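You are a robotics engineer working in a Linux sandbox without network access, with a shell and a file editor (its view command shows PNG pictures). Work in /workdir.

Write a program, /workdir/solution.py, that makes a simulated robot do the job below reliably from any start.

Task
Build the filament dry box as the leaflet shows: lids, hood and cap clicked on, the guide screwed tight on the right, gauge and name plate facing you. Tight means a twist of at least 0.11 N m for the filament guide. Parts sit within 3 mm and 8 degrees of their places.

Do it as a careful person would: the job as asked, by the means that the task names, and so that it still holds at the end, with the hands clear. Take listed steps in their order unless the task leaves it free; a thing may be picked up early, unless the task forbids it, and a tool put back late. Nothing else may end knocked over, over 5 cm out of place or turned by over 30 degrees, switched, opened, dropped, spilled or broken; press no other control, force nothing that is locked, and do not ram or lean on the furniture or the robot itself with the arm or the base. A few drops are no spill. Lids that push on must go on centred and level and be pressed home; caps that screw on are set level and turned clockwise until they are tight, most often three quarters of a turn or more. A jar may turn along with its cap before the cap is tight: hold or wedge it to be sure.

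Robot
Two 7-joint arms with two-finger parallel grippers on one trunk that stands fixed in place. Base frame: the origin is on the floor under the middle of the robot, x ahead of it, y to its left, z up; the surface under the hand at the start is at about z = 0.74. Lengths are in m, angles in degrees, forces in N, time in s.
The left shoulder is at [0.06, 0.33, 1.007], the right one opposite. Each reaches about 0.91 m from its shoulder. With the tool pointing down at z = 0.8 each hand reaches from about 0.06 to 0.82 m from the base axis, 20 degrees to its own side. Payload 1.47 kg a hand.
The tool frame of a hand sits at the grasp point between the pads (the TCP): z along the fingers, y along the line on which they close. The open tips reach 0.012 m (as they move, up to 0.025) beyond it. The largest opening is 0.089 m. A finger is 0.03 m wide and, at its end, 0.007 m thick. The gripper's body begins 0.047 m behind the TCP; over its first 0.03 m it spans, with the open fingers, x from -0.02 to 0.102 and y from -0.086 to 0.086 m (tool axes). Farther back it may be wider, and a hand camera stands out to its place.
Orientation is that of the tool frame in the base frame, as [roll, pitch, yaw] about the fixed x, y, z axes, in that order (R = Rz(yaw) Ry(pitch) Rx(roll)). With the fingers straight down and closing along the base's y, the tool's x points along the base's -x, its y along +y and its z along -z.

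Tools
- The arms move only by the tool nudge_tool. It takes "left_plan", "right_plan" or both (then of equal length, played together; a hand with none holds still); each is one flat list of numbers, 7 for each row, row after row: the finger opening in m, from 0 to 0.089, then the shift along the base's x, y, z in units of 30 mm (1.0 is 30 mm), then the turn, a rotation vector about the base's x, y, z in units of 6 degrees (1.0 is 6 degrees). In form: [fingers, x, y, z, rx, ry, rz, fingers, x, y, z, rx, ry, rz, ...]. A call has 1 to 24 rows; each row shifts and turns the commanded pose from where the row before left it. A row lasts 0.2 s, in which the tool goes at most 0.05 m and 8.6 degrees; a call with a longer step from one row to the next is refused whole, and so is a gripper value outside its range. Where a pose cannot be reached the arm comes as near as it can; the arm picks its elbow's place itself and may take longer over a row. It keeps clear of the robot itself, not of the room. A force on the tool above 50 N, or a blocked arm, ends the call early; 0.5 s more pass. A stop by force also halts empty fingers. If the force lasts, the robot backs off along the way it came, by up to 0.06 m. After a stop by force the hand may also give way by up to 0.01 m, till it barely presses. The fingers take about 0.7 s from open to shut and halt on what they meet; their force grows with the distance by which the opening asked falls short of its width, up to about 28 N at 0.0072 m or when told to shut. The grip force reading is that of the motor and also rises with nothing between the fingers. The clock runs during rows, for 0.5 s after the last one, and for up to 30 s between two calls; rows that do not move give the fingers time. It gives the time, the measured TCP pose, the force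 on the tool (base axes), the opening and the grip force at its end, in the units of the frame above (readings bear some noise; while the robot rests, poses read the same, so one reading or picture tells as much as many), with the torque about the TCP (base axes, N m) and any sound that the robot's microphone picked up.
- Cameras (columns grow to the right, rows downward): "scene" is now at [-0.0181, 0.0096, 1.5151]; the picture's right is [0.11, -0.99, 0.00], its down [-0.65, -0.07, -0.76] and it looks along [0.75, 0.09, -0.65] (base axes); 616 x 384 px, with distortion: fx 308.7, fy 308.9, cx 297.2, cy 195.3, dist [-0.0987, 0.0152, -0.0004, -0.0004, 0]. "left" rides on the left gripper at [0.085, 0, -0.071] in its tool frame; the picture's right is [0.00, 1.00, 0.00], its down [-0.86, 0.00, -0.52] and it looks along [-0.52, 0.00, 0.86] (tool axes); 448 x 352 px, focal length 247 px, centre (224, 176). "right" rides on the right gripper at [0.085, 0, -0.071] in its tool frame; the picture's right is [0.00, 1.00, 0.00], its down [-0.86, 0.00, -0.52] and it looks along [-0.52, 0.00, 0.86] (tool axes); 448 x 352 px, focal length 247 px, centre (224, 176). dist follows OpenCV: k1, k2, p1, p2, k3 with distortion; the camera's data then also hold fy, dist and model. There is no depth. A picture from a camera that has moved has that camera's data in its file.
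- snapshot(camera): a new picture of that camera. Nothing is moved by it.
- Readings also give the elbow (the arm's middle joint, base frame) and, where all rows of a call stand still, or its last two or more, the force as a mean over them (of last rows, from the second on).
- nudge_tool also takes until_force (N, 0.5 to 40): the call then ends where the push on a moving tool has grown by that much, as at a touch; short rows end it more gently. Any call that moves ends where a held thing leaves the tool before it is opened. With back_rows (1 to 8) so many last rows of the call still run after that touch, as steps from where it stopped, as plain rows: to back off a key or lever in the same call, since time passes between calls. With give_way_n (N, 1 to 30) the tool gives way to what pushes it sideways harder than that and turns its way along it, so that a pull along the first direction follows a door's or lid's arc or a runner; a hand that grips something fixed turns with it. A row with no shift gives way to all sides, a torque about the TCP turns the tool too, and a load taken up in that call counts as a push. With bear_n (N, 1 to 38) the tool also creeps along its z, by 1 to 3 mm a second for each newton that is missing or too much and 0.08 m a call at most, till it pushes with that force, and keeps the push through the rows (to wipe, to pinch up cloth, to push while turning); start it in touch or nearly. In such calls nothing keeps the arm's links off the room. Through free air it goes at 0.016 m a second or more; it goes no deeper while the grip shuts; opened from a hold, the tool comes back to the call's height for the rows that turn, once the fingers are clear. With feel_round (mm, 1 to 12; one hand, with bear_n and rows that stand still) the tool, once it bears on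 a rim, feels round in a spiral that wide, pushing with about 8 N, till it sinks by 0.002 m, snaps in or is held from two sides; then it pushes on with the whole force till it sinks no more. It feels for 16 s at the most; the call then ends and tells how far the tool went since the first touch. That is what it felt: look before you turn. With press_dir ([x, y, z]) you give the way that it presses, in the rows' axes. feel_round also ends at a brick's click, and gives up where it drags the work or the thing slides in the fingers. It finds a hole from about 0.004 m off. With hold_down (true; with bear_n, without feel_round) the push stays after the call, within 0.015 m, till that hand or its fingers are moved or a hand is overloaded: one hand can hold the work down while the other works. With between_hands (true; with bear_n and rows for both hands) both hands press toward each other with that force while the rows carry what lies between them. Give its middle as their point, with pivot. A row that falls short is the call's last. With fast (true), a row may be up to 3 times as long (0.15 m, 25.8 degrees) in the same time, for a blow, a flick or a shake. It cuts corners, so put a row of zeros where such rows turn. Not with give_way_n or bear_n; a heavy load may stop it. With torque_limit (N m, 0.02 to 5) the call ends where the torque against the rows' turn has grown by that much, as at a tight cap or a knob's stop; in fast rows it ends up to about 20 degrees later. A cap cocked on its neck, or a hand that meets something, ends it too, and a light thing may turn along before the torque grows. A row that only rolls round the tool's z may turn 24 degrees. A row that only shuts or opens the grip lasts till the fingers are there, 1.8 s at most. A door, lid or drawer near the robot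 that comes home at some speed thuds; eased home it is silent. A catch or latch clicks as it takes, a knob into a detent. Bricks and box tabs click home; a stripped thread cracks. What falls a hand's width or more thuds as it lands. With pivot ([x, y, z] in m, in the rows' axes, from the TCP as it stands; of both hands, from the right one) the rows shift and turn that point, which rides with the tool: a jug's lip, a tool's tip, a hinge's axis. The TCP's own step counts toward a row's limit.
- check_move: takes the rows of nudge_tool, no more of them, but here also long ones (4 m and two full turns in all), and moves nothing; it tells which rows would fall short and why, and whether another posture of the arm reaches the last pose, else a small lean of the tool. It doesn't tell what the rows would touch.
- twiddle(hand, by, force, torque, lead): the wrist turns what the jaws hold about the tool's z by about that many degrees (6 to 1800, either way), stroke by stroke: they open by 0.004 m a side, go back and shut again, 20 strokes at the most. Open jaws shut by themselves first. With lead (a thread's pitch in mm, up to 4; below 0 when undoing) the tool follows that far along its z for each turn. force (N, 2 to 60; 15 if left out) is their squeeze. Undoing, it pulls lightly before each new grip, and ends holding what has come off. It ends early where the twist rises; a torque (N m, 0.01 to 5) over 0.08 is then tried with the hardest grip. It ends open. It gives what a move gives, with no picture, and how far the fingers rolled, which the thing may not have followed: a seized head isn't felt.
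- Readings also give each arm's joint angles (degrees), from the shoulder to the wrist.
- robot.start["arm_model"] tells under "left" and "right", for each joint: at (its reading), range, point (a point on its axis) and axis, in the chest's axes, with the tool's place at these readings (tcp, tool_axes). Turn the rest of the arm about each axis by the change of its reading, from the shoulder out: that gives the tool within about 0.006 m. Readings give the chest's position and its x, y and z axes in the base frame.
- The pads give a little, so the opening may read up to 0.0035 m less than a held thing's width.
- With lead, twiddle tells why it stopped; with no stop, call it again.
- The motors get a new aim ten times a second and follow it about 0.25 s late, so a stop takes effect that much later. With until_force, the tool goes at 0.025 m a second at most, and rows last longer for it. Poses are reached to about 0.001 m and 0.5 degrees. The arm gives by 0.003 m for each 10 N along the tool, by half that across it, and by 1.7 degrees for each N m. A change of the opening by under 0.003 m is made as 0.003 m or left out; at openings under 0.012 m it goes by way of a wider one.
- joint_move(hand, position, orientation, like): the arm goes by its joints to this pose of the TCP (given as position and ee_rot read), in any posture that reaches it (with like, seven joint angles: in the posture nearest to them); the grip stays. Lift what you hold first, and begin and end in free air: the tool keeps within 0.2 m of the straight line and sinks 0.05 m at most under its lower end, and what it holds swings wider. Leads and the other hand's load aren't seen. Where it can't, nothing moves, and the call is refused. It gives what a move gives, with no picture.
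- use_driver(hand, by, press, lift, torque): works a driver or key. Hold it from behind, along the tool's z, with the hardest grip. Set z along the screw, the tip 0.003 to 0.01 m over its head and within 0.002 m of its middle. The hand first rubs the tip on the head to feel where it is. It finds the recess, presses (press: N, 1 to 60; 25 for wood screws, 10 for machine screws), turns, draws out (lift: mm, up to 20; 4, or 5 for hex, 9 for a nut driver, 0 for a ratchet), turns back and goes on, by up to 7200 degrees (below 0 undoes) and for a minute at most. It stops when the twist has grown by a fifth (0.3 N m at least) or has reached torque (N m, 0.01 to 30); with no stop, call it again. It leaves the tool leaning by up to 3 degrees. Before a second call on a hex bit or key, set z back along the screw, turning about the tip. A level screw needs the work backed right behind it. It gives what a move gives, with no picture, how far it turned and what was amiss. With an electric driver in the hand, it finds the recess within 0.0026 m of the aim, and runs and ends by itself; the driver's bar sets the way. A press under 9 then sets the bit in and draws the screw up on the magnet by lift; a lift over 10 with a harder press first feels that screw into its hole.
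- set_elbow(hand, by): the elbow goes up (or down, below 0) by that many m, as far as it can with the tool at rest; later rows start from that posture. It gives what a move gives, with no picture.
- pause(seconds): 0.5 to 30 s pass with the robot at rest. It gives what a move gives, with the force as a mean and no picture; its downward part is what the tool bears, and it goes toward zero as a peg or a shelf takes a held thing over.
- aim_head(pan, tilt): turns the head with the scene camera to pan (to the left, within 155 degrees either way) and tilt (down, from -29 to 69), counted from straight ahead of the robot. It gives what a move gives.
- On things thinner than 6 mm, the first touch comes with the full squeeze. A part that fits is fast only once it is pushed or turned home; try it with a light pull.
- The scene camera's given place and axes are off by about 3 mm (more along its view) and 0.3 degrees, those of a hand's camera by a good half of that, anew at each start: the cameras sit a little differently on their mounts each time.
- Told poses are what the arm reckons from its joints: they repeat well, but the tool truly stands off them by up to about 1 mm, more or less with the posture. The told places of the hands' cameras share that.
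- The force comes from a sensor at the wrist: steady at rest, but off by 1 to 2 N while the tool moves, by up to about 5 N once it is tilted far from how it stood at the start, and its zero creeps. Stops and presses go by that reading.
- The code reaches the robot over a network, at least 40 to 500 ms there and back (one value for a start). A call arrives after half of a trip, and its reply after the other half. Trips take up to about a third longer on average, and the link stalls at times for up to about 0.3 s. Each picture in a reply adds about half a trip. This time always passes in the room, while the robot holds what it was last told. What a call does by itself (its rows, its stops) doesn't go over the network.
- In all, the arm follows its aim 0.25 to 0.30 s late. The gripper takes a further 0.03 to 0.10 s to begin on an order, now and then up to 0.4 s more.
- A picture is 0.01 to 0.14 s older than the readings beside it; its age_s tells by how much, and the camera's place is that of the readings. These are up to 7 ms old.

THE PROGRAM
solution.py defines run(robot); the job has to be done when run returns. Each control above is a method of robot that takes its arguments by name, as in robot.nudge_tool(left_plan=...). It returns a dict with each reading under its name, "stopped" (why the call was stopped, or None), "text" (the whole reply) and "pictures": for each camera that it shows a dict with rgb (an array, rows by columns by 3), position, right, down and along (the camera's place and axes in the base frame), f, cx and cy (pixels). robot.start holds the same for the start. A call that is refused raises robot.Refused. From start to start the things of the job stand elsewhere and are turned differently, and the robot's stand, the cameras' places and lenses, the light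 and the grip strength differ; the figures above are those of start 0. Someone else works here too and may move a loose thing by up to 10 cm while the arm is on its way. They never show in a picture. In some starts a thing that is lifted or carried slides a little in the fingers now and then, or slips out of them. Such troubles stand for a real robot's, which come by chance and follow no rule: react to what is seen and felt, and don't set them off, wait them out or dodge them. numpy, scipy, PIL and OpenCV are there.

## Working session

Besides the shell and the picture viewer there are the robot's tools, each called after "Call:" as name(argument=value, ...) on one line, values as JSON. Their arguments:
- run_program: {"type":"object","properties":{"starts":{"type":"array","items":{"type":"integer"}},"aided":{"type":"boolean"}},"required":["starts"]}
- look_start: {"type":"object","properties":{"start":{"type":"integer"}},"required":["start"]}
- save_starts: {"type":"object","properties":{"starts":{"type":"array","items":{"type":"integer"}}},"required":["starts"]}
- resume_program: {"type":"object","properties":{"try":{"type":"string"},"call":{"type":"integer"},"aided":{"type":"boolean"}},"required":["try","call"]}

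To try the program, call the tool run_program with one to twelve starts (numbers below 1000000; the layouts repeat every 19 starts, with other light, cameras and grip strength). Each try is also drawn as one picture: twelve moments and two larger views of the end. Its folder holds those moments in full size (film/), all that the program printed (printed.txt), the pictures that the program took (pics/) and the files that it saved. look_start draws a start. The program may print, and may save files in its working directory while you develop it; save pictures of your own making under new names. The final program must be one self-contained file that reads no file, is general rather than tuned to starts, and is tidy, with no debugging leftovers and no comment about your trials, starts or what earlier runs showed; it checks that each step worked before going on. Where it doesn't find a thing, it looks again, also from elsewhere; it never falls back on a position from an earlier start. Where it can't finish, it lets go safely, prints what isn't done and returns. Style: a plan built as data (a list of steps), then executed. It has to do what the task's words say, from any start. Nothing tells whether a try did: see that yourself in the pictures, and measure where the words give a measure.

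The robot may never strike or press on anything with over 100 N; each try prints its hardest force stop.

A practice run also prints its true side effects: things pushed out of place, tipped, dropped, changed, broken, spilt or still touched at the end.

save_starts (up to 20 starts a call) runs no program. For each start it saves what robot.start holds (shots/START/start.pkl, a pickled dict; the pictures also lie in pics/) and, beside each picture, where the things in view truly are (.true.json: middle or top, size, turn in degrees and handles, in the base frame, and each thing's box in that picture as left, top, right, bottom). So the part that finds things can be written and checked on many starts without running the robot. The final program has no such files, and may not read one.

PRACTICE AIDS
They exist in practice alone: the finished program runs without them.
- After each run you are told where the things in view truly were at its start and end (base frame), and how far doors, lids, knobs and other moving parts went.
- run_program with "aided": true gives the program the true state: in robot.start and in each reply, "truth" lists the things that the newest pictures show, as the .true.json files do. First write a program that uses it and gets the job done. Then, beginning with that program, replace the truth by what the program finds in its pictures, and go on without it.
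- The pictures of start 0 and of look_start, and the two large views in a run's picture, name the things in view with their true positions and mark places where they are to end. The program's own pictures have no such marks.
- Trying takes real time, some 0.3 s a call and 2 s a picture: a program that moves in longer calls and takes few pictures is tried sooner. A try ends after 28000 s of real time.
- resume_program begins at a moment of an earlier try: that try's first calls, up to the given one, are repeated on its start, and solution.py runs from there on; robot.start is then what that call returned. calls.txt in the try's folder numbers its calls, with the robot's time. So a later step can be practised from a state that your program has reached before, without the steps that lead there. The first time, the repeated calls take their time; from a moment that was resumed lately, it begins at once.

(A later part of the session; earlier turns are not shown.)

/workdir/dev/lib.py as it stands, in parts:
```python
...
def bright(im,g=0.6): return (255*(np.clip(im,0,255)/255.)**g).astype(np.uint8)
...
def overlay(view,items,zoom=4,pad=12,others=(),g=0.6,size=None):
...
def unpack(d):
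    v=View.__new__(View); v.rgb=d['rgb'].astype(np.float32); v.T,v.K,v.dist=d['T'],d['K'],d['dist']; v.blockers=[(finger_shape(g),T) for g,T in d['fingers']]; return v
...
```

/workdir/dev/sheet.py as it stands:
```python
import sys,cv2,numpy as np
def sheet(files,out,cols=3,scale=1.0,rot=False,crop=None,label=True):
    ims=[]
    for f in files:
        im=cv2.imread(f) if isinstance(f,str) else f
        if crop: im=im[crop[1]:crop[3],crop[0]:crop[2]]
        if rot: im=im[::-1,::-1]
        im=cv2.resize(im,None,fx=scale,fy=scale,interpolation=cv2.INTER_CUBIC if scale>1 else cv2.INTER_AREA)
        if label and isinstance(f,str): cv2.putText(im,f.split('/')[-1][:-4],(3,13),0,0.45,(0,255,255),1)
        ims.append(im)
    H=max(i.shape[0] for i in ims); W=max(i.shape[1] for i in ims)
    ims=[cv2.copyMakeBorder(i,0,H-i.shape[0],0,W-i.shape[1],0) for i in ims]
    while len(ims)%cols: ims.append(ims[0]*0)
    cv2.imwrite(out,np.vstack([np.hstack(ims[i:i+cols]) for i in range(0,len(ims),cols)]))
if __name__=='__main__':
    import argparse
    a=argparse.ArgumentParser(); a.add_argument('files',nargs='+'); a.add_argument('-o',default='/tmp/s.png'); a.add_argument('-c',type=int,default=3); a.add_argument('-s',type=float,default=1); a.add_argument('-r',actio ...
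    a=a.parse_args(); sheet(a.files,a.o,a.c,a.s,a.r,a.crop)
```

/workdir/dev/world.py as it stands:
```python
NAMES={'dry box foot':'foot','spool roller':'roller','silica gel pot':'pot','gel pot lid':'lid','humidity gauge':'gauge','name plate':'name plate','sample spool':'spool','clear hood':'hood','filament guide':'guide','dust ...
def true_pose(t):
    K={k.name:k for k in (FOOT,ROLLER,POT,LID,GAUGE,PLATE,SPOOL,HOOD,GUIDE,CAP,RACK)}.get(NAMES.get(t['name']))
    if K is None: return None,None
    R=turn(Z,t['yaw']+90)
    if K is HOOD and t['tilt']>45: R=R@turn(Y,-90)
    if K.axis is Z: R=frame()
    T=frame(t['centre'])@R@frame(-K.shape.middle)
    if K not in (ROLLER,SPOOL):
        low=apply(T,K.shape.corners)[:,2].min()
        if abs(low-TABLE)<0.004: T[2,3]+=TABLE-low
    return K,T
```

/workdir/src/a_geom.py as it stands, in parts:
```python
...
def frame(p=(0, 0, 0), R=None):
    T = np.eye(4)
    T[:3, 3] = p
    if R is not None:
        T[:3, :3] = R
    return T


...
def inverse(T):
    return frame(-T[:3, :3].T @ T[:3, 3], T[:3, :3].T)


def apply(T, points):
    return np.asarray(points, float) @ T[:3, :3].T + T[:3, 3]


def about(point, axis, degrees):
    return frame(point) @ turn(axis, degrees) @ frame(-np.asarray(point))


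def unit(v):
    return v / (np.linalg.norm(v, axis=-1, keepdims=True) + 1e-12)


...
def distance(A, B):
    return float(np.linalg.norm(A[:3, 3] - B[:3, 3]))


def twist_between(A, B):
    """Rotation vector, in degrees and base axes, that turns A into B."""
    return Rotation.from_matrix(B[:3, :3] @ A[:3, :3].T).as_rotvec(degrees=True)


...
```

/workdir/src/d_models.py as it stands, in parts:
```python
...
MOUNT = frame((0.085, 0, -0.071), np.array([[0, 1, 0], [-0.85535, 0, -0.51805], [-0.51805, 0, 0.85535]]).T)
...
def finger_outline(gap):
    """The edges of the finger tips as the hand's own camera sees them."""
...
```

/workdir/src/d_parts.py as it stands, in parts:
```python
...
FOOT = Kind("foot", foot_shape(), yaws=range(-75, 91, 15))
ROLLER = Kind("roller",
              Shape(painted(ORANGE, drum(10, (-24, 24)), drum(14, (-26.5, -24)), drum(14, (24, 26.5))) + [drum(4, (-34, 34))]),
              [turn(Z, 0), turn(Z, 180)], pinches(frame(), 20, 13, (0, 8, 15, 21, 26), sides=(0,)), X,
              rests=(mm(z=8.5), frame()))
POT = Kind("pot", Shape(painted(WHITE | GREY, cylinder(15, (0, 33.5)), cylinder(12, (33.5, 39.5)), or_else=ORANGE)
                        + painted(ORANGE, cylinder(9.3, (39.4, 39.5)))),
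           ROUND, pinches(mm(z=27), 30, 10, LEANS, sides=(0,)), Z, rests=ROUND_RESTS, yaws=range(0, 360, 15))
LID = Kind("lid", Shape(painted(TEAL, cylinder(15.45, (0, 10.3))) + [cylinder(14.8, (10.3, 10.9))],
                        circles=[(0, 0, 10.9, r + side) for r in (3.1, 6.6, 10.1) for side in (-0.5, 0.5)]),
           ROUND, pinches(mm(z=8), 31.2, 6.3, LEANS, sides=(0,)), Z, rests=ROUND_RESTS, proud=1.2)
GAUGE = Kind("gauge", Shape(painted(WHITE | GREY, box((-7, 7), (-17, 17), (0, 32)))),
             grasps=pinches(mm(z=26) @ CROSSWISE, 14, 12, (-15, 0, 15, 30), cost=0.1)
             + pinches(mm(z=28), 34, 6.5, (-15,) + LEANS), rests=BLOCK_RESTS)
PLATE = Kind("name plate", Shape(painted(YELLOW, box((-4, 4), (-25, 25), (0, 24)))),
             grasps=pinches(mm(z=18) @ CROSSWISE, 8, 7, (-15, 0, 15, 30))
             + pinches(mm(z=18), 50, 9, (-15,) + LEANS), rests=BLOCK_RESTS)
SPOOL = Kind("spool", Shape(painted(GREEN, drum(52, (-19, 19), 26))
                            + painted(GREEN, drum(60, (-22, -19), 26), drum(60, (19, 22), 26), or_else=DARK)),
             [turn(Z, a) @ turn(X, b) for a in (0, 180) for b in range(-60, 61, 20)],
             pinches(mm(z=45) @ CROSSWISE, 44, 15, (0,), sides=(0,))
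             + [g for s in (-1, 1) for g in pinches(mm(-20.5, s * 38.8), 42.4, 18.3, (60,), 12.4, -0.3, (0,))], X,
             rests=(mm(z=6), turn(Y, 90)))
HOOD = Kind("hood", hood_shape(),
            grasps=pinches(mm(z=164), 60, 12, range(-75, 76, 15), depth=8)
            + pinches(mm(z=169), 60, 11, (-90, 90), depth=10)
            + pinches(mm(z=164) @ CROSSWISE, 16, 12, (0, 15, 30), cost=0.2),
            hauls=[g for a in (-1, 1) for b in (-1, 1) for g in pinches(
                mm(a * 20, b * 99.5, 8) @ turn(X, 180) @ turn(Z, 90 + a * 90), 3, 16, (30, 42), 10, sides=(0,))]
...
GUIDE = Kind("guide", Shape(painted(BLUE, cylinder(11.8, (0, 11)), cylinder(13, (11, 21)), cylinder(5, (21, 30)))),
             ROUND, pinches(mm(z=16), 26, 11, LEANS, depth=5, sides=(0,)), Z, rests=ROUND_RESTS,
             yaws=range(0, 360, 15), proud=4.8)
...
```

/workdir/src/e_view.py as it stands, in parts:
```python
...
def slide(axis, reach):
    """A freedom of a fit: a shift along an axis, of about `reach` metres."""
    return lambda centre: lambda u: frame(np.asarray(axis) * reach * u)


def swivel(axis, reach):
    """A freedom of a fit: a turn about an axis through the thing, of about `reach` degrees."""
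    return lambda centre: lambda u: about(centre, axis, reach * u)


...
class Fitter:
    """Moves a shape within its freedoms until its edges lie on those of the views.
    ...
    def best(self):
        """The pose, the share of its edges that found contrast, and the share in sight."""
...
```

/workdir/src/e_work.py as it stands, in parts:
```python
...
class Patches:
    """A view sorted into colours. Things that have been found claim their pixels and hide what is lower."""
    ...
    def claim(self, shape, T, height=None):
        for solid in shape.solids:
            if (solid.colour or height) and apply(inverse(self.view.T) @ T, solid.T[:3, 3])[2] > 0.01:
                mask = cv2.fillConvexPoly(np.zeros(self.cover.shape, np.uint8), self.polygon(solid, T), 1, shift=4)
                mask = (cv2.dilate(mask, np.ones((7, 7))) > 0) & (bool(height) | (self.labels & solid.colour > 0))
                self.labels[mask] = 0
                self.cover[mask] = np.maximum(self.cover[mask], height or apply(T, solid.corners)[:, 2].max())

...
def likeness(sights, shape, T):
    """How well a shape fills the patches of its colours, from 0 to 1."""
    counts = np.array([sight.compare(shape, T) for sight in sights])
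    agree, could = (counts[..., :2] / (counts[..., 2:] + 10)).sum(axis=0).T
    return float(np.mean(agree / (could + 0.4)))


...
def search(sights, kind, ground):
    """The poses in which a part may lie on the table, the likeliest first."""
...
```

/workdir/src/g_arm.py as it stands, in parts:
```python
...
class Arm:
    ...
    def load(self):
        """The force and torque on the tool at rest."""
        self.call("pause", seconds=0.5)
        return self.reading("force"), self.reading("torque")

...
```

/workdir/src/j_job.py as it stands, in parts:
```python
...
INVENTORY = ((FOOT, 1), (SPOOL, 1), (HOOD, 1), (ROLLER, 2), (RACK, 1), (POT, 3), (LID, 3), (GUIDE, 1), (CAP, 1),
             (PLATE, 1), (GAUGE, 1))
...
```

View /tmp/s.png

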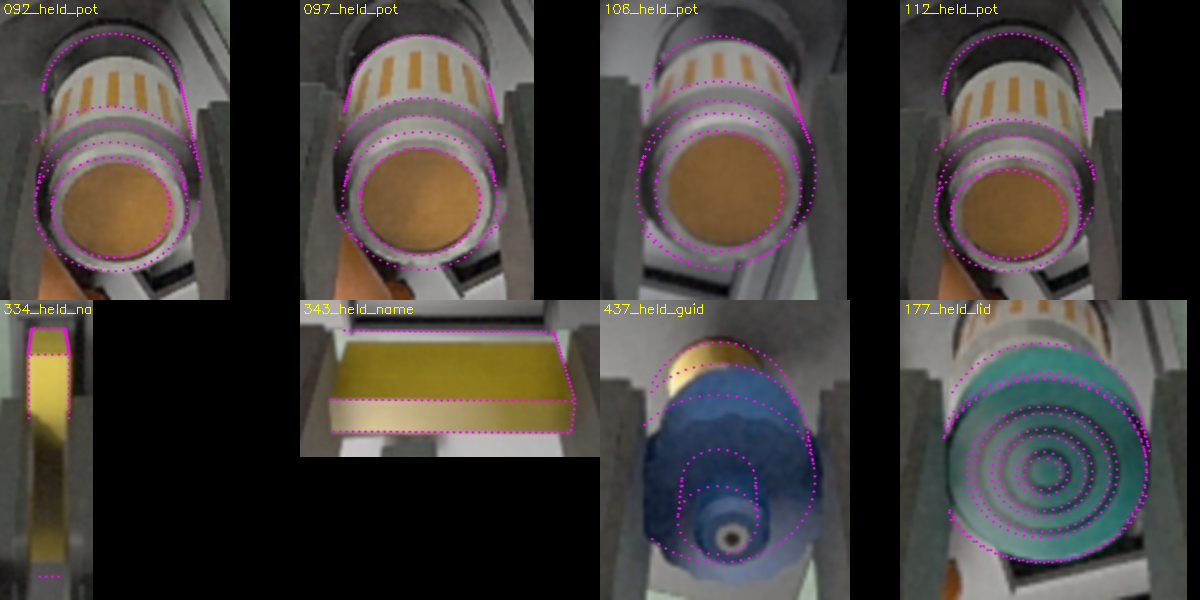

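```bash
cd /workdir; cat >> dev/lib.py <<'E'
KINDS_BY={k.name:k for k,_ in INVENTORY}
def nearest_truth(kind,T,truth):
    c=[(np.linalg.norm(t['centre']-apply(T,kind.shape.middle)),i,t) for i,t in enumerate(truth) if NAMES.get(t['name'])==kind.name]
    return min(c)[2] if c else None
def first_helds(pattern):
    import re,os
    out=[]
    for run in sorted(glob.glob(f'/workdir/runs/{pattern}')):
        fresh=False
        for l in open(run+'/log.txt'):
            if ' plan ' in l: fresh=True
            m=re.match(r' #(\d+) held (\w+)',l)
            if m and fresh: out.append(f'{run}/{int(m[1]):03d}_held_{m[2][:4]}.pkl'); fresh=False
    return out
E
cat > /tmp/t.py <<'E'
exec(open('/workdir/dev/lib.py').read())
rows=collections.defaultdict(list)
for f in first_helds('02[45]*'):
    d=pickle.load(open(f,'rb')); k=KINDS_BY[d['things'][d['i']][0]]; t=nearest_truth(k,d['ref'],d['truth'])
    if t is None: continue
    tool=d['view']['fingers'][0][1]; R=tool[:3,:3]; side=unit(R[:,1]*[1,1,0]); fw=np.cross(Z,side); fw*=np.sign(fw@R[:,0]); B=np.array([fw,side,Z])
    e0=B@(apply(d['ref'],k.shape.middle)-t['centre'])*1000; e1=B@(apply(d['pose'],k.shape.middle)-t['centre'])*1000
    rows[k.name].append(np.r_[e0,e1])
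    if np.abs(e0).max()>2.6 or (k.axis is not X and t['tilt']>3): print(f.split('/')[-2][4:],f.split('/')[-1][:13],'ref err',e0.round(1),'fit err',e1.round(1),'tilt',t['tilt'])
for k,r in rows.items():
    r=np.array(r); print(f'{k:10s} n={len(r)} ref mean',r[:,:3].mean(0).round(1),'sd',r[:,:3].std(0).round(1),' fit mean',r[:,3:].mean(0).round(1),'sd',r[:,3:].std(0).round(1))
E
python3 /tmp/t.py; grep -h 'left the tool' runs/025*/log.txt | grep -c '!!'; grep -H '!!\|slipped\|HEARD' runs/025*/log.txt | grep -v "snap" | sed 's/  */ /g;s/runs.025_//' | cut -c1-190
```

```text
start43 040_held_roll ref err [ 1.2  0.  -3.1] fit err [ 0.6  0.8 -1.5] tilt 90
start43 058_held_roll ref err [ 0.8  0.7 -3.4] fit err [ 1.5  1.5 -0.3] tilt 90
start44 319_held_hood ref err [-0.9  0.5 -2.8] fit err [ 2.4  0.3 -2.2] tilt 0
start57 041_held_roll ref err [-1.6  0.  -3.9] fit err [-1.3 -0.5 -2.7] tilt 90
start57 062_held_roll ref err [-1.1  0.5 -3.8] fit err [-0.4  0.  -0.2] tilt 90
start60 040_held_roll ref err [ 3.  -0.5  3. ] fit err [1.3 0.6 0.9] tilt 90
start60 060_held_roll ref err [3.  0.6 3.7] fit err [1.9 1.2 1.3] tilt 90
start64 041_held_roll ref err [-3.5 -0.2 -3.7] fit err [-1.   0.2 -3. ] tilt 90
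start65 040_held_roll ref err [ 1.2 -0.5 -2.8] fit err [1.9 0.2 0.7] tilt 90
start65 057_held_roll ref err [ 0.7  0.3 -2.8] fit err [ 1.1  0.9 -0.2] tilt 90
start67 040_held_roll ref err [-2.9  0.2 -2.1] fit err [-2.1  0.1 -2. ] tilt 90
start67 060_held_roll ref err [ 0.4  0.6 -3.8] fit err [1.3 1.5 0.3] tilt 90
start68 457_held_spoo ref err [-2.8  0.6 -0.5] fit err [-2.4  1.4 -2.7] tilt 88
start68 617_held_spoo ref err [ 4.8 -7.7  5.3] fit err [-0.7 -6.1  4.3] tilt 74
start69 057_held_roll ref err [-1.1  0.6 -2.6] fit err [-1.5  1.6 -2.4] tilt 90
start69 099_held_pot. ref err [-2.  -0.1 -3.8] fit err [-1.5 -0.9 -0.1] tilt 1
start69 119_held_pot. ref err [-2.8 -0.1 -0.8] fit err [-1.9 -1.  -0.6] tilt 0
start69 637_held_guid ref err [-0.3  0.5  3.1] fit err [3.2 0.6 0.9] tilt 0
start69 909_held_guid ref err [ 1.3 -0.2  0.4] fit err [1.6 0.1 0.3] tilt 135
start71 153_held_pot. ref err [-2.8  1.7 -0.1] fit err [-2.3  2.3 -0.5] tilt 0
start71 350_held_spoo ref err [ 0.7 -9.   8.7] fit err [-7.3 -7.3  6.5] tilt 68
roller     n=32 ref mean [-0.3  0.2 -2. ] sd [1.6 0.4 1.6]  fit mean [-0.1  0.4 -1. ] sd [1.4 0.7 1.1]
pot        n=44 ref mean [-0.4  0.  -0.2] sd [1.5 0.6 1.1]  fit mean [0.2 0.2 0.4] sd [1.8 1.  1.6]
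lid        n=46 ref mean [-0.5 -0.  -0.1] sd [1.3 0.5 0.5]  fit mean [-0.5  0.3 -0.3] sd [1.5 1.  1.1]
gauge      n=12 ref mean [-0.5  0.  -0.1] sd [1.2 0.5 0.5]  fit mean [-0.4 -0.  -0.2] sd [1.6 0.5 1.3]
name plate n=15 ref mean [0.3 0.  0.1] sd [1.  0.3 0.4]  fit mean [0.6 0.  0.7] sd [1.8 0.5 1.4]
spool      n=19 ref mean [-0.5 -0.7  0.6] sd [1.8 2.7 2.4]  fit mean [-0.7 -0.1 -0.4] sd [2.3 2.4 2.2]
hood       n=24 ref mean [-0.1 -0.1 -0.9] sd [1.2 0.6 1.1]  fit mean [ 0.3  0.2 -0.7] sd [1.3 0.8 1. ]
guide      n=15 ref mean [-0.1  0.1  0.2] sd [1.1 0.6 0.8]  fit mean [ 0.8  0.4 -0. ] sd [1.7 0.8 1.3]
cap        n=10 ref mean [-0.1  0.1 -0.4] sd [1.4 0.7 0.5]  fit mean [-0.2  0.2 -0.3] sd [1.5 0.9 1.1]
3
start62/log.txt: #136 nudge l t316 p [647.1 211.5 831.9] F [0.1, 0.5, -0.4] M [-0.07, 0.01, -0.02] g 0.0189 0.0 !!stopped in row 8 (left hand): the held thing left the tool; the commanded po
start62/log.txt: #372 nudge l t835 p [563.5 -74.9 991.8] F [0.0, 1.3, -1.0] M [-0.2, -0.03, -0.06] g 0.0481 0.0 !!stopped in row 11 (left hand): the held thing left the tool; the commanded p
start65/log.txt: #533 nudge l t1084 p [660.9 24.9 939. ] F [0.1, 1.5, -0.2] M [0.09, -0.01, 0.03] g 0.0255 27.8 HEARD pop q [ 41 35 -15 77 -3 58 49]
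start67/log.txt: #266 nudge r t490 p [676.9 -74. 820.8] F [0.5, 0.0, 0.3] M [-0.01, 0.07, 0.0] g 0.022 0.0 !!stopped in row 11 (right hand): the held thing left the tool; the commanded pose 
```

```bash
cd /workdir; sed -n '/== place spool/,/#352 /p' runs/025_start71/log.txt | sed 's/  */ /g;s/\[ /[/g' | cut -c1-150 | head -24; python3 - <<'E'
import pickle,glob
for f in sorted(glob.glob('runs/025_start71/3[45]*_spoo.pkl'))[:4]+sorted(glob.glob('runs/025_start68/*_spoo.pkl')):
    d=pickle.load(open(f,'rb')); print(f[-25:-9],[(t['name'][-6:],t['centre'],t['yaw'],t['tilt']) for t in d['truth'] if t['name'] in('spool holder','sample spool')])
E
```

```text
== place spool 341 608.0 cpu 83
 #341 plan spool l1 lean 60 open 0.066/0.054 q [5 49 3 109 -8 -38 1] to [705.7 48.5 826.6]
 #342 nudge l t611 p [702.1 223. 844.4] F [0.6, 0.2, 0.3] M [-0.02, 0.08, -0.03] g 0.089 0.1 q [20 40 -18 123 -17 -44 19]
 #343 locate spool moved [0.7 0.4 -2.5] [0. 0. -0.1] s0.67/0.91 L0.56 err [-1.3 -2. -2.5] tilt 90 yaw -0.8
 #343 plan spool l1 lean 60 open 0.066/0.054 q [5 50 3 108 -8 -38 1] to [705.7 48.5 826.6]
 #344 nudge l t613 p [703.5 223.2 842.5] F [0.4, 0.3, 0.4] M [-0.02, 0.08, -0.05] g 0.0659 0.1 q [20 40 -17 123 -18 -44 19]
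 #345 nudge l t617 p [753.8 211.5 813.1] F [0.3, 0.2, 0.2] M [-0.03, 0.04, -0.01] g 0.0659 0.0 q [18 50 -15 108 -16 -41 20]
 #346 locate spool moved [-0.2 0.4 0.6] [0. 0. 0.1] s0.62/0.82 L0.49 err [-1.5 -1.6 -1.9] tilt 90 yaw -0.6
 #347 nudge l t619 p [757.4 211.4 809.7] F [0.2, 0.3, 0.6] M [-0.01, 0.09, -0.04] g 0.0659 0.1 q [17 51 -15 107 -17 -40 20]
 #348 nudge l t620 p [757.6 210.3 811.8] F [-0.7, -1.3, 3.4] M [0.05, 0.02, -0.01] g 0.0406 27.7 q [17 51 -15 107 -17 -40 20]
 #349 nudge l t625 p [675.6 24.1 873.6] F [0.5, 0.8, -1.0] M [0.02, 0.13, -0.02] g 0.0381 27.4 q [31 42 -2 116 10 -46 41]
 #350 held spool moved [-8.1 -1.6 -2.2] [0. 1.5 -1.6] s0.20/0.76 L0.39 err [-7.2 7.4 6.5] tilt 68 yaw 8.3
 #350 locate foot moved [-0.2 -0.3 -0.2] [0. 0. -0.3] s0.40/0.12 L0.24 err [-3.5 -1.6 -0.8] tilt 0 yaw -0.1
 #351 nudge l t630 p [757.3 210.6 849.2] F [0.1, 0.1, -2.3] M [-0.09, 0.15, 0.01] g 0.0381 27.3 q [16 44 -13 110 -19 -36 20]
 #352 held spool moved [-4.3 1.1 -5.7] [-0.7 -2.9 -0.2] s0.19/0.78 L0.44 err [-2.9 1.3 7.9] tilt 52 yaw 6.0
== place spool 424 753.9 cpu 97
no way to bring the spool to its place; looking again
SKIP spool ; looking again
 #425 nudge l t757 p [543.7 520.5 1039.5] F [0.3, 0.2, 0.1] M [-0.04, 0.06, -0.01] g 0.089 0.0 q [-20 -11 -5 127 20 37 -38]
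 #427 nudge l t760 p [724.4 419.9 1040.5] F [0.4, 0.0, 0.3] M [-0.01, 0.05, 0.01] g 0.089 0.1 q [-10 16 2 96 7 37 -13]
 #429 nudge l t763 p [723.6 150.1 1040.3] F [0.3, 0.3, 0.4] M [-0.05, 0.06, -0.02] g 0.089 0.0 q [15 20 2 90 -15 40 26]
 #431 joint l t765 p [463.6 310.1 1040.1] F [0.6, 0.1, 0.5] M [-0.02, 0.11, 0.01] g 0.089 0.0 q [2 -37 1 150 -2 36 5]
 #432 nudge l t766 p [464.6 310. 1040.2] F [0.3, 0.0, 0.3] M [-0.02, 0.05, 0.02] g 0.089 0.1 q [2 -37 1 149 -2 36 5]
 #434 joint l t768 p [493.9 79.6 1040.7] F [0.4, 0.2, 0.1] M [-0.02, 0.06, 0.0] g 0.089 0.0 q [31 -13 4 128 -25 41 51]
art71/343_locate [(' spool', [0.797, 0.243, 0.806], -103.0, 90), ('holder', [0.797, 0.243, 0.753], -103.0, 0)]
art71/346_locate [(' spool', [0.797, 0.243, 0.806], -103.0, 90), ('holder', [0.797, 0.243, 0.753], -103.0, 0)]
start71/350_held [(' spool', [0.705, 0.04, 0.835], -100.0, 68)]
start71/352_held [(' spool', [0.794, 0.241, 0.829], -110.0, 52), ('holder', [0.798, 0.243, 0.753], -102.0, 0)]
art68/399_locate [(' spool', [0.77, 0.253, 0.806], -98.0, 90), ('holder', [0.77, 0.253, 0.753], -98.0, 0)]
art68/402_locate [(' spool', [0.77, 0.253, 0.806], -98.0, 90), ('holder', [0.77, 0.253, 0.753], -98.0, 0)]
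start68/406_held [(' spool', [0.708, -0.004, 0.843], -92.0, 89)]
start68/408_held [(' spool', [0.77, 0.253, 0.844], -97.0, 90), ('holder', [0.769, 0.253, 0.753], -98.0, 0)]
art68/450_locate [(' spool', [0.77, 0.253, 0.806], -98.0, 90), ('holder', [0.769, 0.253, 0.753], -98.0, 0)]
art68/453_locate [(' spool', [0.77, 0.253, 0.806], -98.0, 90), ('holder', [0.769, 0.253, 0.753], -98.0, 0)]
start68/457_held [(' spool', [0.708, -0.003, 0.842], -91.0, 88)]
start68/459_held [(' spool', [0.771, 0.253, 0.844], -97.0, 90), ('holder', [0.769, 0.252, 0.753], -97.0, 0)]
art68/500_locate [(' spool', [0.77, 0.252, 0.806], -97.0, 90), ('holder', [0.769, 0.252, 0.753], -97.0, 0)]
art68/503_locate [(' spool', [0.77, 0.252, 0.806], -97.0, 90), ('holder', [0.769, 0.252, 0.753], -97.0, 0)]
start68/507_held [(' spool', [0.707, -0.003, 0.843], -92.0, 89)]
start68/509_held [(' spool', [0.77, 0.253, 0.843], -97.0, 89), ('holder', [0.77, 0.252, 0.753], -97.0, 0)]
art68/552_locate [(' spool', [0.772, 0.252, 0.806], -97.0, 90), ('holder', [0.771, 0.252, 0.753], -97.0, 0)]
art68/554_locate [(' spool', [0.772, 0.252, 0.806], -97.0, 90), ('holder', [0.771, 0.252, 0.753], -97.0, 0)]
art68/557_locate [(' spool', [0.772, 0.252, 0.806], -97.0, 90), ('holder', [0.771, 0.252, 0.753], -97.0, 0)]
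start68/561_held [(' spool', [0.707, -0.003, 0.843], -92.0, 90)]
start68/563_held [(' spool', [0.773, 0.251, 0.841], -99.0, 87), ('holder', [0.77, 0.252, 0.753], -97.0, 0)]
start68/565_held [(' spool', [0.772, 0.252, 0.841], -97.0, 90), ('holder', [0.77, 0.252, 0.753], -97.0, 0)]
art68/610_locate [(' spool', [0.773, 0.252, 0.806], -98.0, 90), ('holder', [0.771, 0.252, 0.753], -98.0, 0)]
art68/613_locate [(' spool', [0.773, 0.252, 0.806], -98.0, 90), ('holder', [0.771, 0.252, 0.753], -98.0, 0)]
start68/617_held [(' spool', [0.701, -0.011, 0.838], -99.0, 74)]
start68/619_held [(' spool', [0.766, 0.249, 0.834], -102.0, 57), ('holder', [0.774, 0.249, 0.753], -94.0, 0)]
start68/621_held [(' spool', [0.769, 0.251, 0.835], -102.0, 53), ('holder', [0.774, 0.249, 0.753], -94.0, 0)]
start68/623_held [(' spool', [0.768, 0.248, 0.831], -105.0, 48), ('holder', [0.774, 0.249, 0.753], -94.0, 0)]
start68/633_held [(' spool', [0.765, 0.247, 0.825], -105.0, 46), ('holder', [0.774, 0.249, 0.753], -94.0, 0)]
start68/645_held [(' spool', [0.764, 0.248, 0.822], -105.0, 44), ('holder', [0.774, 0.249, 0.753], -94.0, 0)]
start68/655_held [(' spool', [0.763, 0.248, 0.824], -105.0, 45), ('holder', [0.774, 0.249, 0.753], -94.0, 0)]
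```

```bash
cd /workdir; python3 - <<'E'
exec(open('/workdir/dev/lib.py').read())
ims=[]
for f in sorted(glob.glob('runs/025_start71/3[45]*_spoo.pkl'))[:3]:
    d=pickle.load(open(f,'rb')); ims.append(bright(d['view']['rgb'][...,::-1],0.7))
cv2.imwrite('/tmp/s.png',np.hstack(ims))
E
```

```text
(no output)
```

View /tmp/s.png

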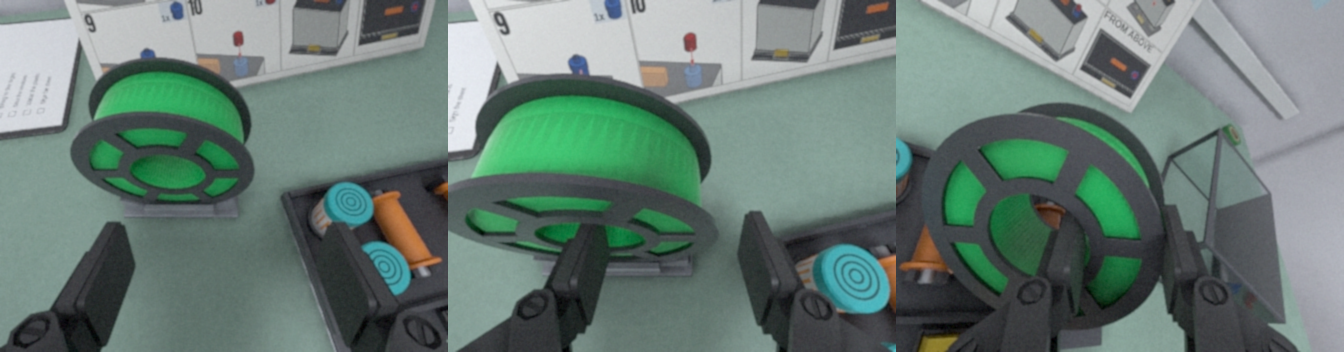

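```bash
cd /workdir; cat > /tmp/t.py <<'E'
exec(open('/workdir/dev/lib.py').read())
import re
tot=0
for run in sorted(glob.glob('/workdir/runs/02[45]*')):
    L=open(run+'/log.txt').read().split('\n'); out=[]
    for i,l in enumerate(L):
        m=re.match(r' #(\d+) locate (\w+)',l)
        if m and m[2]!='foot': last=(f'{run}/{int(m[1]):03d}_locate_{m[2][:4]}.pkl',i)
        if ' plan ' in l: fresh=True
        m=re.match(r' #(\d+) held (\w+)',l)
        if not m: continue
        d=pickle.load(open(f'{run}/{int(m[1]):03d}_held_{m[2][:4]}.pkl','rb')); k=KINDS_BY[d['things'][d['i']][0]]; t=nearest_truth(k,d['ref'],d['truth']); tool=d['view']['fingers'][0][1]
        if t is None: continue
        now=apply(inverse(tool),t['centre'])*1000
        if fresh:
            a=pickle.load(open(last[0],'rb')); t0=nearest_truth(k,a['pose'],a['truth'])
            g=[x for x in L[last[1]:i] if re.search(r' g \S+ (2\d|3\d)\.',x)][0]
            T0=a['view']['fingers'][0][1].copy(); T0[:3,3]=np.array(re.search(r'p \[(.*?)\]',g)[1].split(),float)/1000
            before=apply(inverse(T0),t0['centre'])*1000; fresh=False; tot+=1; tag='first'
        else: tag='later'
        e=now-before
        if np.hypot(e[0],e[2])>1.9 and k is not HOOD or np.hypot(e[0],e[2])>3: out.append(f"#{m[1]} {k.name[:5]} {tag} {e.round(1)} t{t['tilt']}")
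        before=now
    print(run[-7:],'; '.join(out)[:420])
print(tot)
E
python3 /tmp/t.py | sed 's/  */ /g;s/\[ /[/g'
```

```text
start39 #40 rolle first [-2. -0.6 -0.6] t90
start40 
start41 
start43 #121 pot first [-2.3 -0.3 -1.3] t1; #141 lid first [-2.2 -0.6 -0.9] t0
start44 #75 pot first [2.1 0. 0.2] t0; #607 cap first [1.9 0.2 0.1] t1
start47 
start57 #248 gauge first [-2.9 -2. -0.4] t1; #295 spool first [-1.4 -0.1 1.3] t90
start58 #40 rolle first [-1.9 -0.8 -0.5] t90; #136 pot first [-2.6 -0. 0.7] t0; #369 spool first [2.6 0.3 2.1] t87
start60 #126 pot first [-2.7 0.8 2.6] t0
start62 
start64 #228 lid first [2.2 -0.3 -1.1] t0; #757 cap first [1.6 0.3 -1.2] t1
start65 #250 gauge first [-1.9 -1.1 -0.4] t0
start66 #576 lid first [2. -0.1 -1.5] t0
start67 #40 rolle first [1.9 -0.4 0.7] t90; #60 rolle first [-1.4 -1.2 -1.5] t90; #104 pot first [-1.9 -0.8 -0.3] t0; #128 pot first [2.1 0.1 -0.2] t0; #147 lid first [2. 0.7 -0. ] t0; #224 lid first [2. -0.8 0.3] t0; #477 spool first [1.4 0.3 2.5] t89
start68 #106 pot first [-2. -1.1 -0.1] t1; #175 pot first [2.1 0.4 -0.9] t0; #194 lid first [2. 0.4 -0.9] t0; #304 lid first [2.1 -1.1 -0.4] t1; #406 spool first [1. 1.3 1.8] t89; #457 spool first [2.1 1.3 2.5] t88; #507 spool first [1.2 0.9 1.9] t89; #561 spool first [1.1 1. 2.2] t90; #617 spool first [-11.4 1. 0.5] t74; #623 spool later [-1. 0.6 5.7] t48
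start69 #99 pot first [2. 1.2 0.1] t1; #119 pot first [1.8 0.1 -0.6] t0; #304 spool first [-0.5 1.2 2.1] t90; #637 guide first [-1.1 0.5 3.3] t0; #909 guide first [2.1 2.1 -0.7] t135
start70 #112 pot first [0.7 1.1 2.7] t1
start71 #75 pot first [2.4 0.9 0.1] t1; #302 gauge later [-0.6 -0. 2.5] t0; #329 name first [3.6 0.9 0.6] t1; #350 spool first [-10.6 3.6 6.3] t68
217
```

```bash
cd /workdir; cat > dev/testheld.py <<'E'
exec(open('/workdir/dev/lib.py').read())
rng=np.random.default_rng(0); res=[]
for f in first_helds('02[45]*'):
    d=pickle.load(open(f,'rb')); k=KINDS_BY[d['things'][d['i']][0]]; t=nearest_truth(k,d['ref'],d['truth'])
    if t is None or k is ROLLER: continue
    if (k is SPOOL and t['tilt']<85) or (k is GUIDE and t['tilt']>20): continue
    v=unpack(d['view']); tool=d['view']['fingers'][0][1]; x,y,z=tool[:3,:3].T; sight=Patches(v,d['table'])
    for j,(n,T,*_) in enumerate(d['things']):
        if j!=d['i']: sight.claim(KINDS_BY[n].shape,T)
    for trial in range(2):
        ref=d['ref']
        if trial:
            a=rng.uniform(0,6.28); ref=frame((np.cos(a)*x+np.sin(a)*z)*rng.uniform(0.003,0.007))@about(apply(tool,[0,0,.015]),y,rng.uniform(-10,10)*(0.3 if k in(HOOD,SPOOL) else 1))@ref
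        narrow=[swivel(x,1),swivel(z,1)]
        a=Fitter([v],k.shape,ref,[slide(x,0.0012),slide(z,0.0012),slide(y,0.0012)],narrow+[swivel(y,1)]).best()
        b=Fitter([v],k.shape,ref,[slide(x,0.007),slide(z,0.007),swivel(y,10)],narrow+[slide(y,0.0008)]).best()
        err=lambda T:(np.linalg.norm((apply(T,[0,0,0])-apply(d['ref'],[0,0,0]))[:2])*1000,np.linalg.norm(twist_between(T,d['ref'])))
        res.append((f[-32:-4],k.name,trial,a.score,b.score,likeness([sight],k.shape,a.T),likeness([sight],k.shape,b.T),*err(ref),*err(b.T),distance(a.T,b.T)*1000))
pickle.dump(res,open('/tmp/held.pkl','wb'))
E
time python3 dev/testheld.py; cat > /tmp/t.py <<'E'
import pickle,numpy as np
res=pickle.load(open('/tmp/held.pkl','rb'))
for tr in (0,1):
    r=np.array([x[3:] for x in res if x[2]==tr]); ratio=r[:,1]/np.maximum(r[:,0],.01); lr=r[:,3]/np.maximum(r[:,2],.01)
    print(tr,len(r),'score ratio pct',np.percentile(ratio,[1,10,25,50,90,99,100]).round(2),'like ratio',np.percentile(lr,[1,10,25,50,90,99,100]).round(2),'still score',np.percentile(r[:,0],[0,2,10,50,90]).round(2))
    for th in (1.15,1.25,1.4):
        use=ratio*lr>th; e=np.where(use,r[:,6],r[:,4]); a=np.where(use,r[:,7],r[:,5])
        print('  th',th,'used',use.mean().round(2),'xy err>2:',(e>2).mean().round(3),'>3:',(e>3).mean().round(3),'angle>5',(a>5).mean().round(3))
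print('\n'.join(f'{x[0]} '+' '.join(f'{v:.2f}' for v in x[3:]) for x in res if x[2]==0 and (x[4]*x[6]>1.15*x[3]*x[5] or x[3]<.4)))
E
python3 /tmp/t.py
```

```text
0 182 score ratio pct [0.64 0.94 1.   1.   1.06 1.19 1.75] like ratio [0.86 0.99 1.   1.   1.01 1.04 1.06] still score [0.34 0.47 0.58 0.7  0.79]
  th 1.15 used 0.02 xy err>2: 0.0 >3: 0.0 angle>5 0.0
  th 1.25 used 0.01 xy err>2: 0.0 >3: 0.0 angle>5 0.0
  th 1.4 used 0.01 xy err>2: 0.0 >3: 0.0 angle>5 0.0
1 182 score ratio pct [ 0.98  1.08  1.29  1.69  2.5   6.73 13.04] like ratio [0.93 0.99 1.01 1.09 1.36 1.76 2.07] still score [0.05 0.18 0.26 0.39 0.62]
  th 1.15 used 0.86 xy err>2: 0.214 >3: 0.148 angle>5 0.126
  th 1.25 used 0.78 xy err>2: 0.242 >3: 0.17 angle>5 0.17
  th 1.4 used 0.73 xy err>2: 0.258 >3: 0.176 angle>5 0.165
ns/025_start58/369_held_spoo 0.34 0.59 0.47 0.48 0.00 0.00 1.71 2.81 1.76
ns/025_start64/527_held_guid 0.45 0.53 0.55 0.56 0.00 0.00 1.19 1.83 1.83
uns/025_start69/099_held_pot 0.63 0.75 0.50 0.48 0.00 0.00 0.86 0.87 2.40
uns/025_start71/246_held_lid 0.54 0.64 0.45 0.46 0.00 0.00 0.82 3.73 0.83
real	1m11.493s
user	2m20.825s
sys	0m0.680s
```

```bash
cd /workdir; cat > /tmp/t.py <<'E'
exec(open('/workdir/dev/lib.py').read())
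import os
by=collections.defaultdict(list)
for f in first_helds('025*'):
    d=pickle.load(open(f,'rb')); k=KINDS_BY[d['things'][d['i']][0]]; t=nearest_truth(k,d['ref'],d['truth'])
    ff=f.rsplit('_held',1)[0]+'_locate_foot.pkl'
    if t is None or k not in (POT,LID,GAUGE,PLATE) or not os.path.exists(ff): continue
    v=unpack(d['view']); tool=d['view']['fingers'][0][1]; x,y,z=tool[:3,:3].T
    a=Fitter([v],k.shape,d['ref'],[slide(x,0.0012),slide(z,0.0012),slide(y,0.002)],[swivel(x,1),swivel(z,1),swivel(y,1)]).best()
    side=unit(y*[1,1,0]); fw=np.cross(Z,side); fw*=np.sign(fw@x); B=np.array([fw,side])
    g=pickle.load(open(ff,'rb')); tf=nearest_truth(FOOT,g['pose'],g['truth'])
    if tf is None: continue
    U=true_pose(tf)[1]; p=apply(inverse(U),t['centre'])
    foot=B@(apply(g['pose'],p)-apply(U,p))*1000; e=lambda T:B@(apply(T,k.shape.middle)-t['centre'])*1000
    by[f.split('/')[-2][-2:],round(float(d['table'][0]),2)].append(np.r_[foot,e(d['ref']),e(a.T)])
for key,r in by.items():
    r=np.array(r); print(key[0],len(r),'foot',r[:,:2].mean(0).round(1),'ref',r[:,2:4].mean(0).round(1),'still',r[:,4:].mean(0).round(1))
r=np.vstack(list(by.values()))
print('rel ref',np.sqrt(((r[:,2:4]-r[:,:2])**2).mean(0)),'rel still',np.sqrt(((r[:,4:]-r[:,:2])**2).mean(0)),'mean',(r[:,2:4]-r[:,:2]).mean(0),(r[:,4:]-r[:,:2]).mean(0))
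E
python3 /tmp/t.py | paste - -
```

```text
57 3 foot [-0.5 -0.6] ref [-0.5  0.3] still [-1. -1.]	57 5 foot [ 1.6 -0.3] ref [ 1.3 -0.6] still [ 1.4 -0.9]
58 8 foot [0.2 1.4] ref [0.6 0. ] still [0.8 1. ]	60 6 foot [0.6 1.4] ref [ 0.8 -0.1] still [0.7 0.9]
60 2 foot [-0.1 -0.6] ref [ 0.6 -0. ] still [ 0.6 -1.3]	62 6 foot [ 0.4 -0.5] ref [0.6 0.5] still [ 0.5 -0.3]
62 2 foot [-0.2 -1.1] ref [-0.1 -0.1] still [-0.4 -1. ]	64 6 foot [-0.5 -0.4] ref [-0.5 -0.7] still [-0.6 -0.5]
64 3 foot [1.1 1.3] ref [0.6 0.4] still [0.9 1.4]	65 3 foot [0.9 1.2] ref [ 1.2 -0.3] still [1.5 0.3]
65 1 foot [ 1.2 -0.7] ref [0.7 0.4] still [ 0.4 -1.2]	66 8 foot [-14.4  -5.9] ref [-1.4 -0.1] still [-1.5  1. ]
66 2 foot [-10.  -19.4] ref [ 0.2 -0.1] still [0.5 1.2]	67 4 foot [-2.2  0.2] ref [-2.4 -0.6] still [-2.2  0. ]
67 4 foot [1.6 2. ] ref [0.5 0.3] still [1.  1.8]	68 4 foot [-2.4  0.8] ref [-2.3 -0. ] still [-2.5  0.7]
68 4 foot [0.5 1.7] ref [-0.1 -0.3] still [0.3 1.3]	69 6 foot [-1.3  2. ] ref [-0.6  0.1] still [-0.9  1.7]
69 2 foot [-1.6 -0.4] ref [-2.4 -0.1] still [-2.  -1.1]	70 6 foot [-1.7  0.9] ref [-1.8  0.1] still [-1.8  1. ]
70 2 foot [0.4 0.6] ref [ 0.9 -0.2] still [0.7 0.1]	71 7 foot [-2.   1.6] ref [-2.1  1.1] still [-2.2  1.5]
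71 1 foot [0.2 1.3] ref [ 1.1 -0.5] still [0.9 0.7]	rel ref [5.23 4.01] rel still [5.17 4.12] mean [1.31 0.24] [1.32 0.76]
```

```bash
cd /workdir; cat > /tmp/t.py <<'E'
exec(open('/workdir/dev/lib.py').read())
import zlib
ims=[]
for run in sorted(glob.glob('runs/025*')):
    st=pickle.loads(zlib.decompress(open(sorted(glob.glob(run+'/state_*'))[0],'rb').read()))
    out=run[-2:]
    for h,(m,o,tab) in st['arms'].items():
        ys=[]
        for f in first_helds(run[5:]):
            d=pickle.load(open(f,'rb')); k=KINDS_BY[d['things'][d['i']][0]]
            if k not in (POT,LID,GAUGE,PLATE,ROLLER) or abs(d['table'][0]-tab[0])>1e-6: continue
            v=unpack(d['view']); tool=d['view']['fingers'][0][1]; x,y,z=tool[:3,:3].T
            a=Fitter([v],k.shape,d['ref'],[slide(x,0.0012),slide(z,0.0012),slide(y,0.003)],[swivel(x,1),swivel(z,1),swivel(y,1)]).best()
            ys.append(apply(inverse(tool),apply(a.T,k.shape.middle))[1]*1000)
        out+=f' | {h[0]} shift {((m-MOUNT)[:3,3]*1000).round(1)} held y {np.mean(ys):.1f}±{np.std(ys):.1f}'
    print(out)
    if run[-2:] in('69','67'):
        d=pickle.load(open(sorted(glob.glob(run+'/survey_*'))[0],'rb'))
        p=d['views'][1 if run[-2:]=='69' else 6]; v=unpack(p); g,T=p['fingers'][0]; v.blockers=[]
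        ims.append(overlay(v,[(finger_outline(g),T)],size=1200,g=0.5))
cv2.imwrite('/tmp/s.png',np.vstack([i[:,:1190] for i in ims]))
E
python3 /tmp/t.py
```

```text
57 | l shift [-1.6 -1.2  0.9] held y 0.0±0.0 | r shift [-0.7 -0.7 -0.2] held y 0.1±0.2
58 | l shift [-2.6 -1.5  1.1] held y 0.1±0.0 | r shift [-1.3 -1.4 -1.4] held y -0.1±0.1
60 | l shift [ 1.2  1.2 -1.5] held y 0.0±0.1 | r shift [ 2.2 -1.9 -3.3] held y 0.0±0.1
62 | l shift [-2.8  0.1  1.9] held y -0.0±0.1 | r shift [-0.7  0.3  1. ] held y 0.0±0.0
64 | l shift [-2.   0.1  2.8] held y 0.1±0.1 | r shift [-2.2 -0.7  1.8] held y 0.0±0.1
65 | l shift [ 2.  -0.4 -1.3] held y -0.1±0.2 | r shift [ 1.6 -1.1  0.2] held y -0.0±0.0
66 | l shift [-1.5  0.6  1.8] held y -0.0±0.0 | r shift [ 0.1  0.6 -1.3] held y -0.0±0.0
67 | l shift [ 0.2  0.4 -0. ] held y -0.0±0.1 | r shift [ 0.1 -1.4 -0.4] held y 0.0±0.1
68 | l shift [-0.5 -0.8  1.4] held y -0.0±0.1 | r shift [-0.  -2.1  3.5] held y 0.0±0.1
69 | l shift [-0.8 -0.2  0.2] held y -0.1±0.1 | r shift [-1.6  0.2  1.6] held y 0.1±0.1
70 | l shift [0.8 1.1 1. ] held y -0.0±0.1 | r shift [1.5 0.2 0.7] held y 0.0±0.0
71 | l shift [ 2.3 -0.8  0.2] held y -0.0±0.0 | r shift [ 0.7  0.1 -2.6] held y -0.0±0.0
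```

View /tmp/s.png

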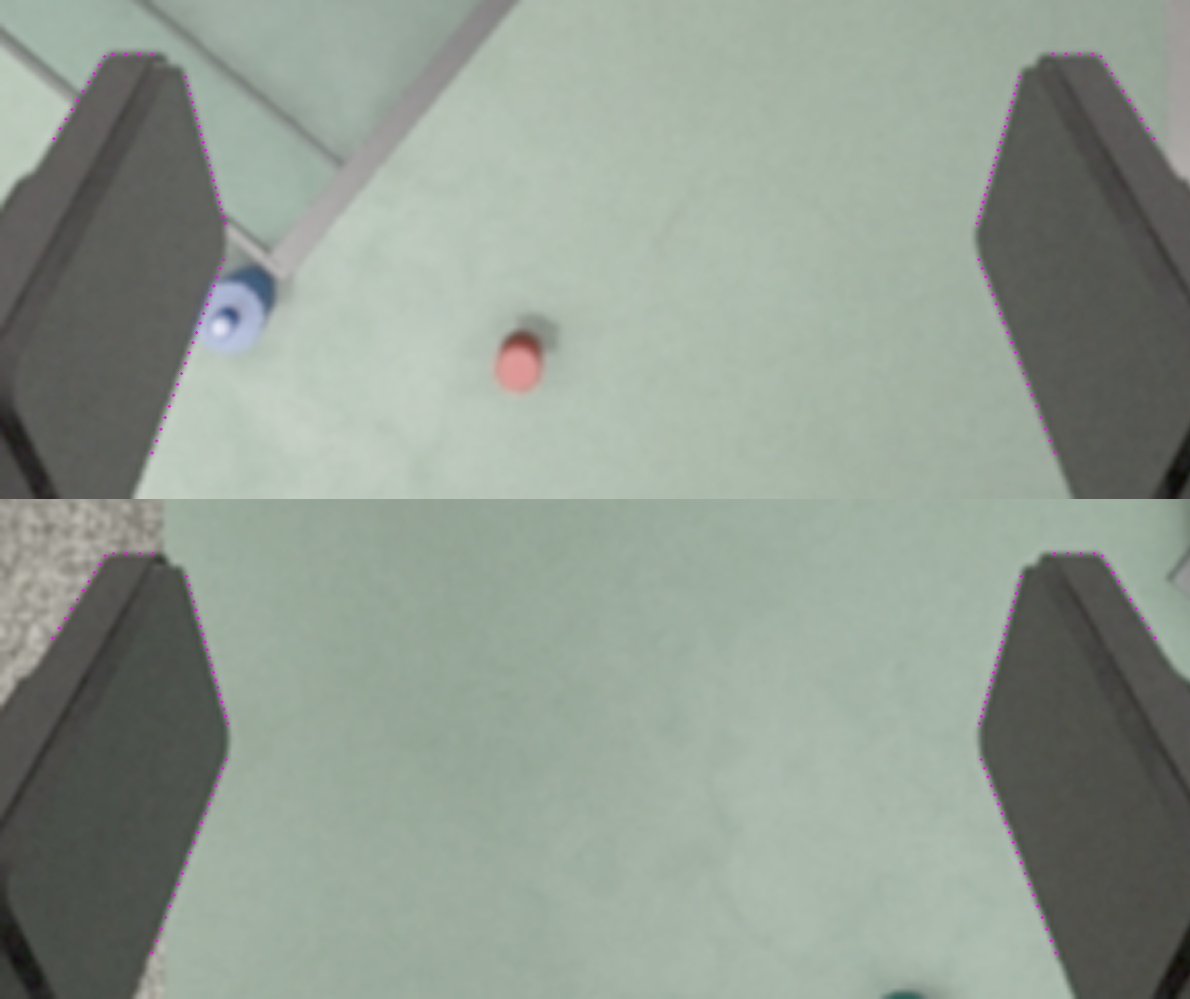

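```bash
cd /workdir; cat > /tmp/t.py <<'E'
exec(open('/workdir/dev/lib.py').read())
import re
for run in ('025_start69','025_start71'):
  L=open(f'runs/{run}/log.txt').read().split('\n'); n=0
  for i,l in enumerate(L):
    m=re.match(r' #(\d+) held (\w+)',l)
    if not m: continue
    d=pickle.load(open(f'runs/{run}/{int(m[1]):03d}_held_{m[2][:4]}.pkl','rb')); tool=d['view']['fingers'][0][1]
    p=np.array(re.search(r'p \[(.*?)\]',L[i-1])[1].split(),float); k=KINDS_BY[d['things'][d['i']][0]]; t=nearest_truth(k,d['ref'],d['truth'])
    nxt=[x for x in L[i:i+8] if ' p [' in x][0]
    print(m[1],m[2],L[i-1].split()[2],'pic-reading',(tool[:3,3]*1000-p).round(1),'truth in pic tool',(apply(inverse(tool),t['centre'])*1000).round(1),'ref in pic tool',(apply(inverse(tool)@d['ref'],k.shape.middle)*1000).round(1),'y axis',tool[:3,1].round(1))
    n+=1
    if n>7: break
E
python3 /tmp/t.py | sed 's/  */ /g;s/\[ /[/g'
```

```text
40 roller r pic-reading [-0.5 -1.6 0. ] truth in pic tool [1.2 -2.5 13.4] ref in pic tool [0.5 -1.7 15.7] y axis [-0. -1. 0.]
57 roller r pic-reading [-0.2 -1.5 0.4] truth in pic tool [1.8 -2.2 13.7] ref in pic tool [0.1 -1.6 16. ] y axis [-0. -1. 0.]
74 pot r pic-reading [0.6 -1.6 0.5] truth in pic tool [-8.7 -1.3 27.5] ref in pic tool [-9.1 -1.7 27.4] y axis [0.5 -0.9 0. ]
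99 pot l pic-reading [-0.7 1.4 -0.1] truth in pic tool [0.9 1. 26.3] ref in pic tool [-2.7 0.9 28.5] y axis [-0.5 -0.9 -0. ]
119 pot l pic-reading [-0.6 1.5 -0.2] truth in pic tool [3.1 1.1 23.4] ref in pic tool [0.2 0.9 23.8] y axis [-0.5 -0.9 -0. ]
139 lid r pic-reading [0.4 -1.8 -0. ] truth in pic tool [-4.9 -1.6 24.5] ref in pic tool [-6. -1.7 24.1] y axis [0.5 -0.9 0. ]
141 lid r pic-reading [0.1 -1.3 -0.2] truth in pic tool [-5.2 -1.4 24.3] ref in pic tool [-5.2 -0.5 23.2] y axis [0.5 -0.9 0. ]
177 lid r pic-reading [-0.6 -1.6 0. ] truth in pic tool [-1.6 -2.2 23.9] ref in pic tool [-2.3 -1.8 24.2] y axis [-0.3 -1. 0. ]
40 roller l pic-reading [-1.3 -0.7 0.1] truth in pic tool [3. -1. 15.4] ref in pic tool [1.2 -0.7 16. ] y axis [-0. -1. -0.]
58 roller l pic-reading [-1.6 -0.2 -0.2] truth in pic tool [4.3 -0.8 15.4] ref in pic tool [1.7 -0.2 15.8] y axis [-0. -1. -0.]
75 pot l pic-reading [-1.1 -0. 0. ] truth in pic tool [1. -2.2 25.3] ref in pic tool [-1. -0.6 25.6] y axis [-0.5 -0.9 0. ]
95 pot l pic-reading [-1.8 0. -0.4] truth in pic tool [-6.3 -1.9 29.9] ref in pic tool [-7.5 -0.5 27.8] y axis [-0.3 -1. 0. ]
97 pot l pic-reading [-1.6 -0.1 -0.4] truth in pic tool [-6.2 -1.5 29.2] ref in pic tool [-8.8 -0.2 29.3] y axis [-0.3 -1. 0. ]
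153 pot l pic-reading [-1.5 0.1 0.1] truth in pic tool [3. -2.4 24.4] ref in pic tool [0.3 -0.7 24.1] y axis [-0.5 -0.9 0. ]
170 lid l pic-reading [-1.4 -0.3 -0.3] truth in pic tool [1.1 -1.9 25.3] ref in pic tool [-1.2 -0.6 24.1] y axis [-0.3 -1. -0. ]
206 lid r pic-reading [1.4 -0.7 0. ] truth in pic tool [-8.7 -0.7 24.1] ref in pic tool [-7.4 -1.2 23.7] y axis [0.5 -0.9 -0. ]
```

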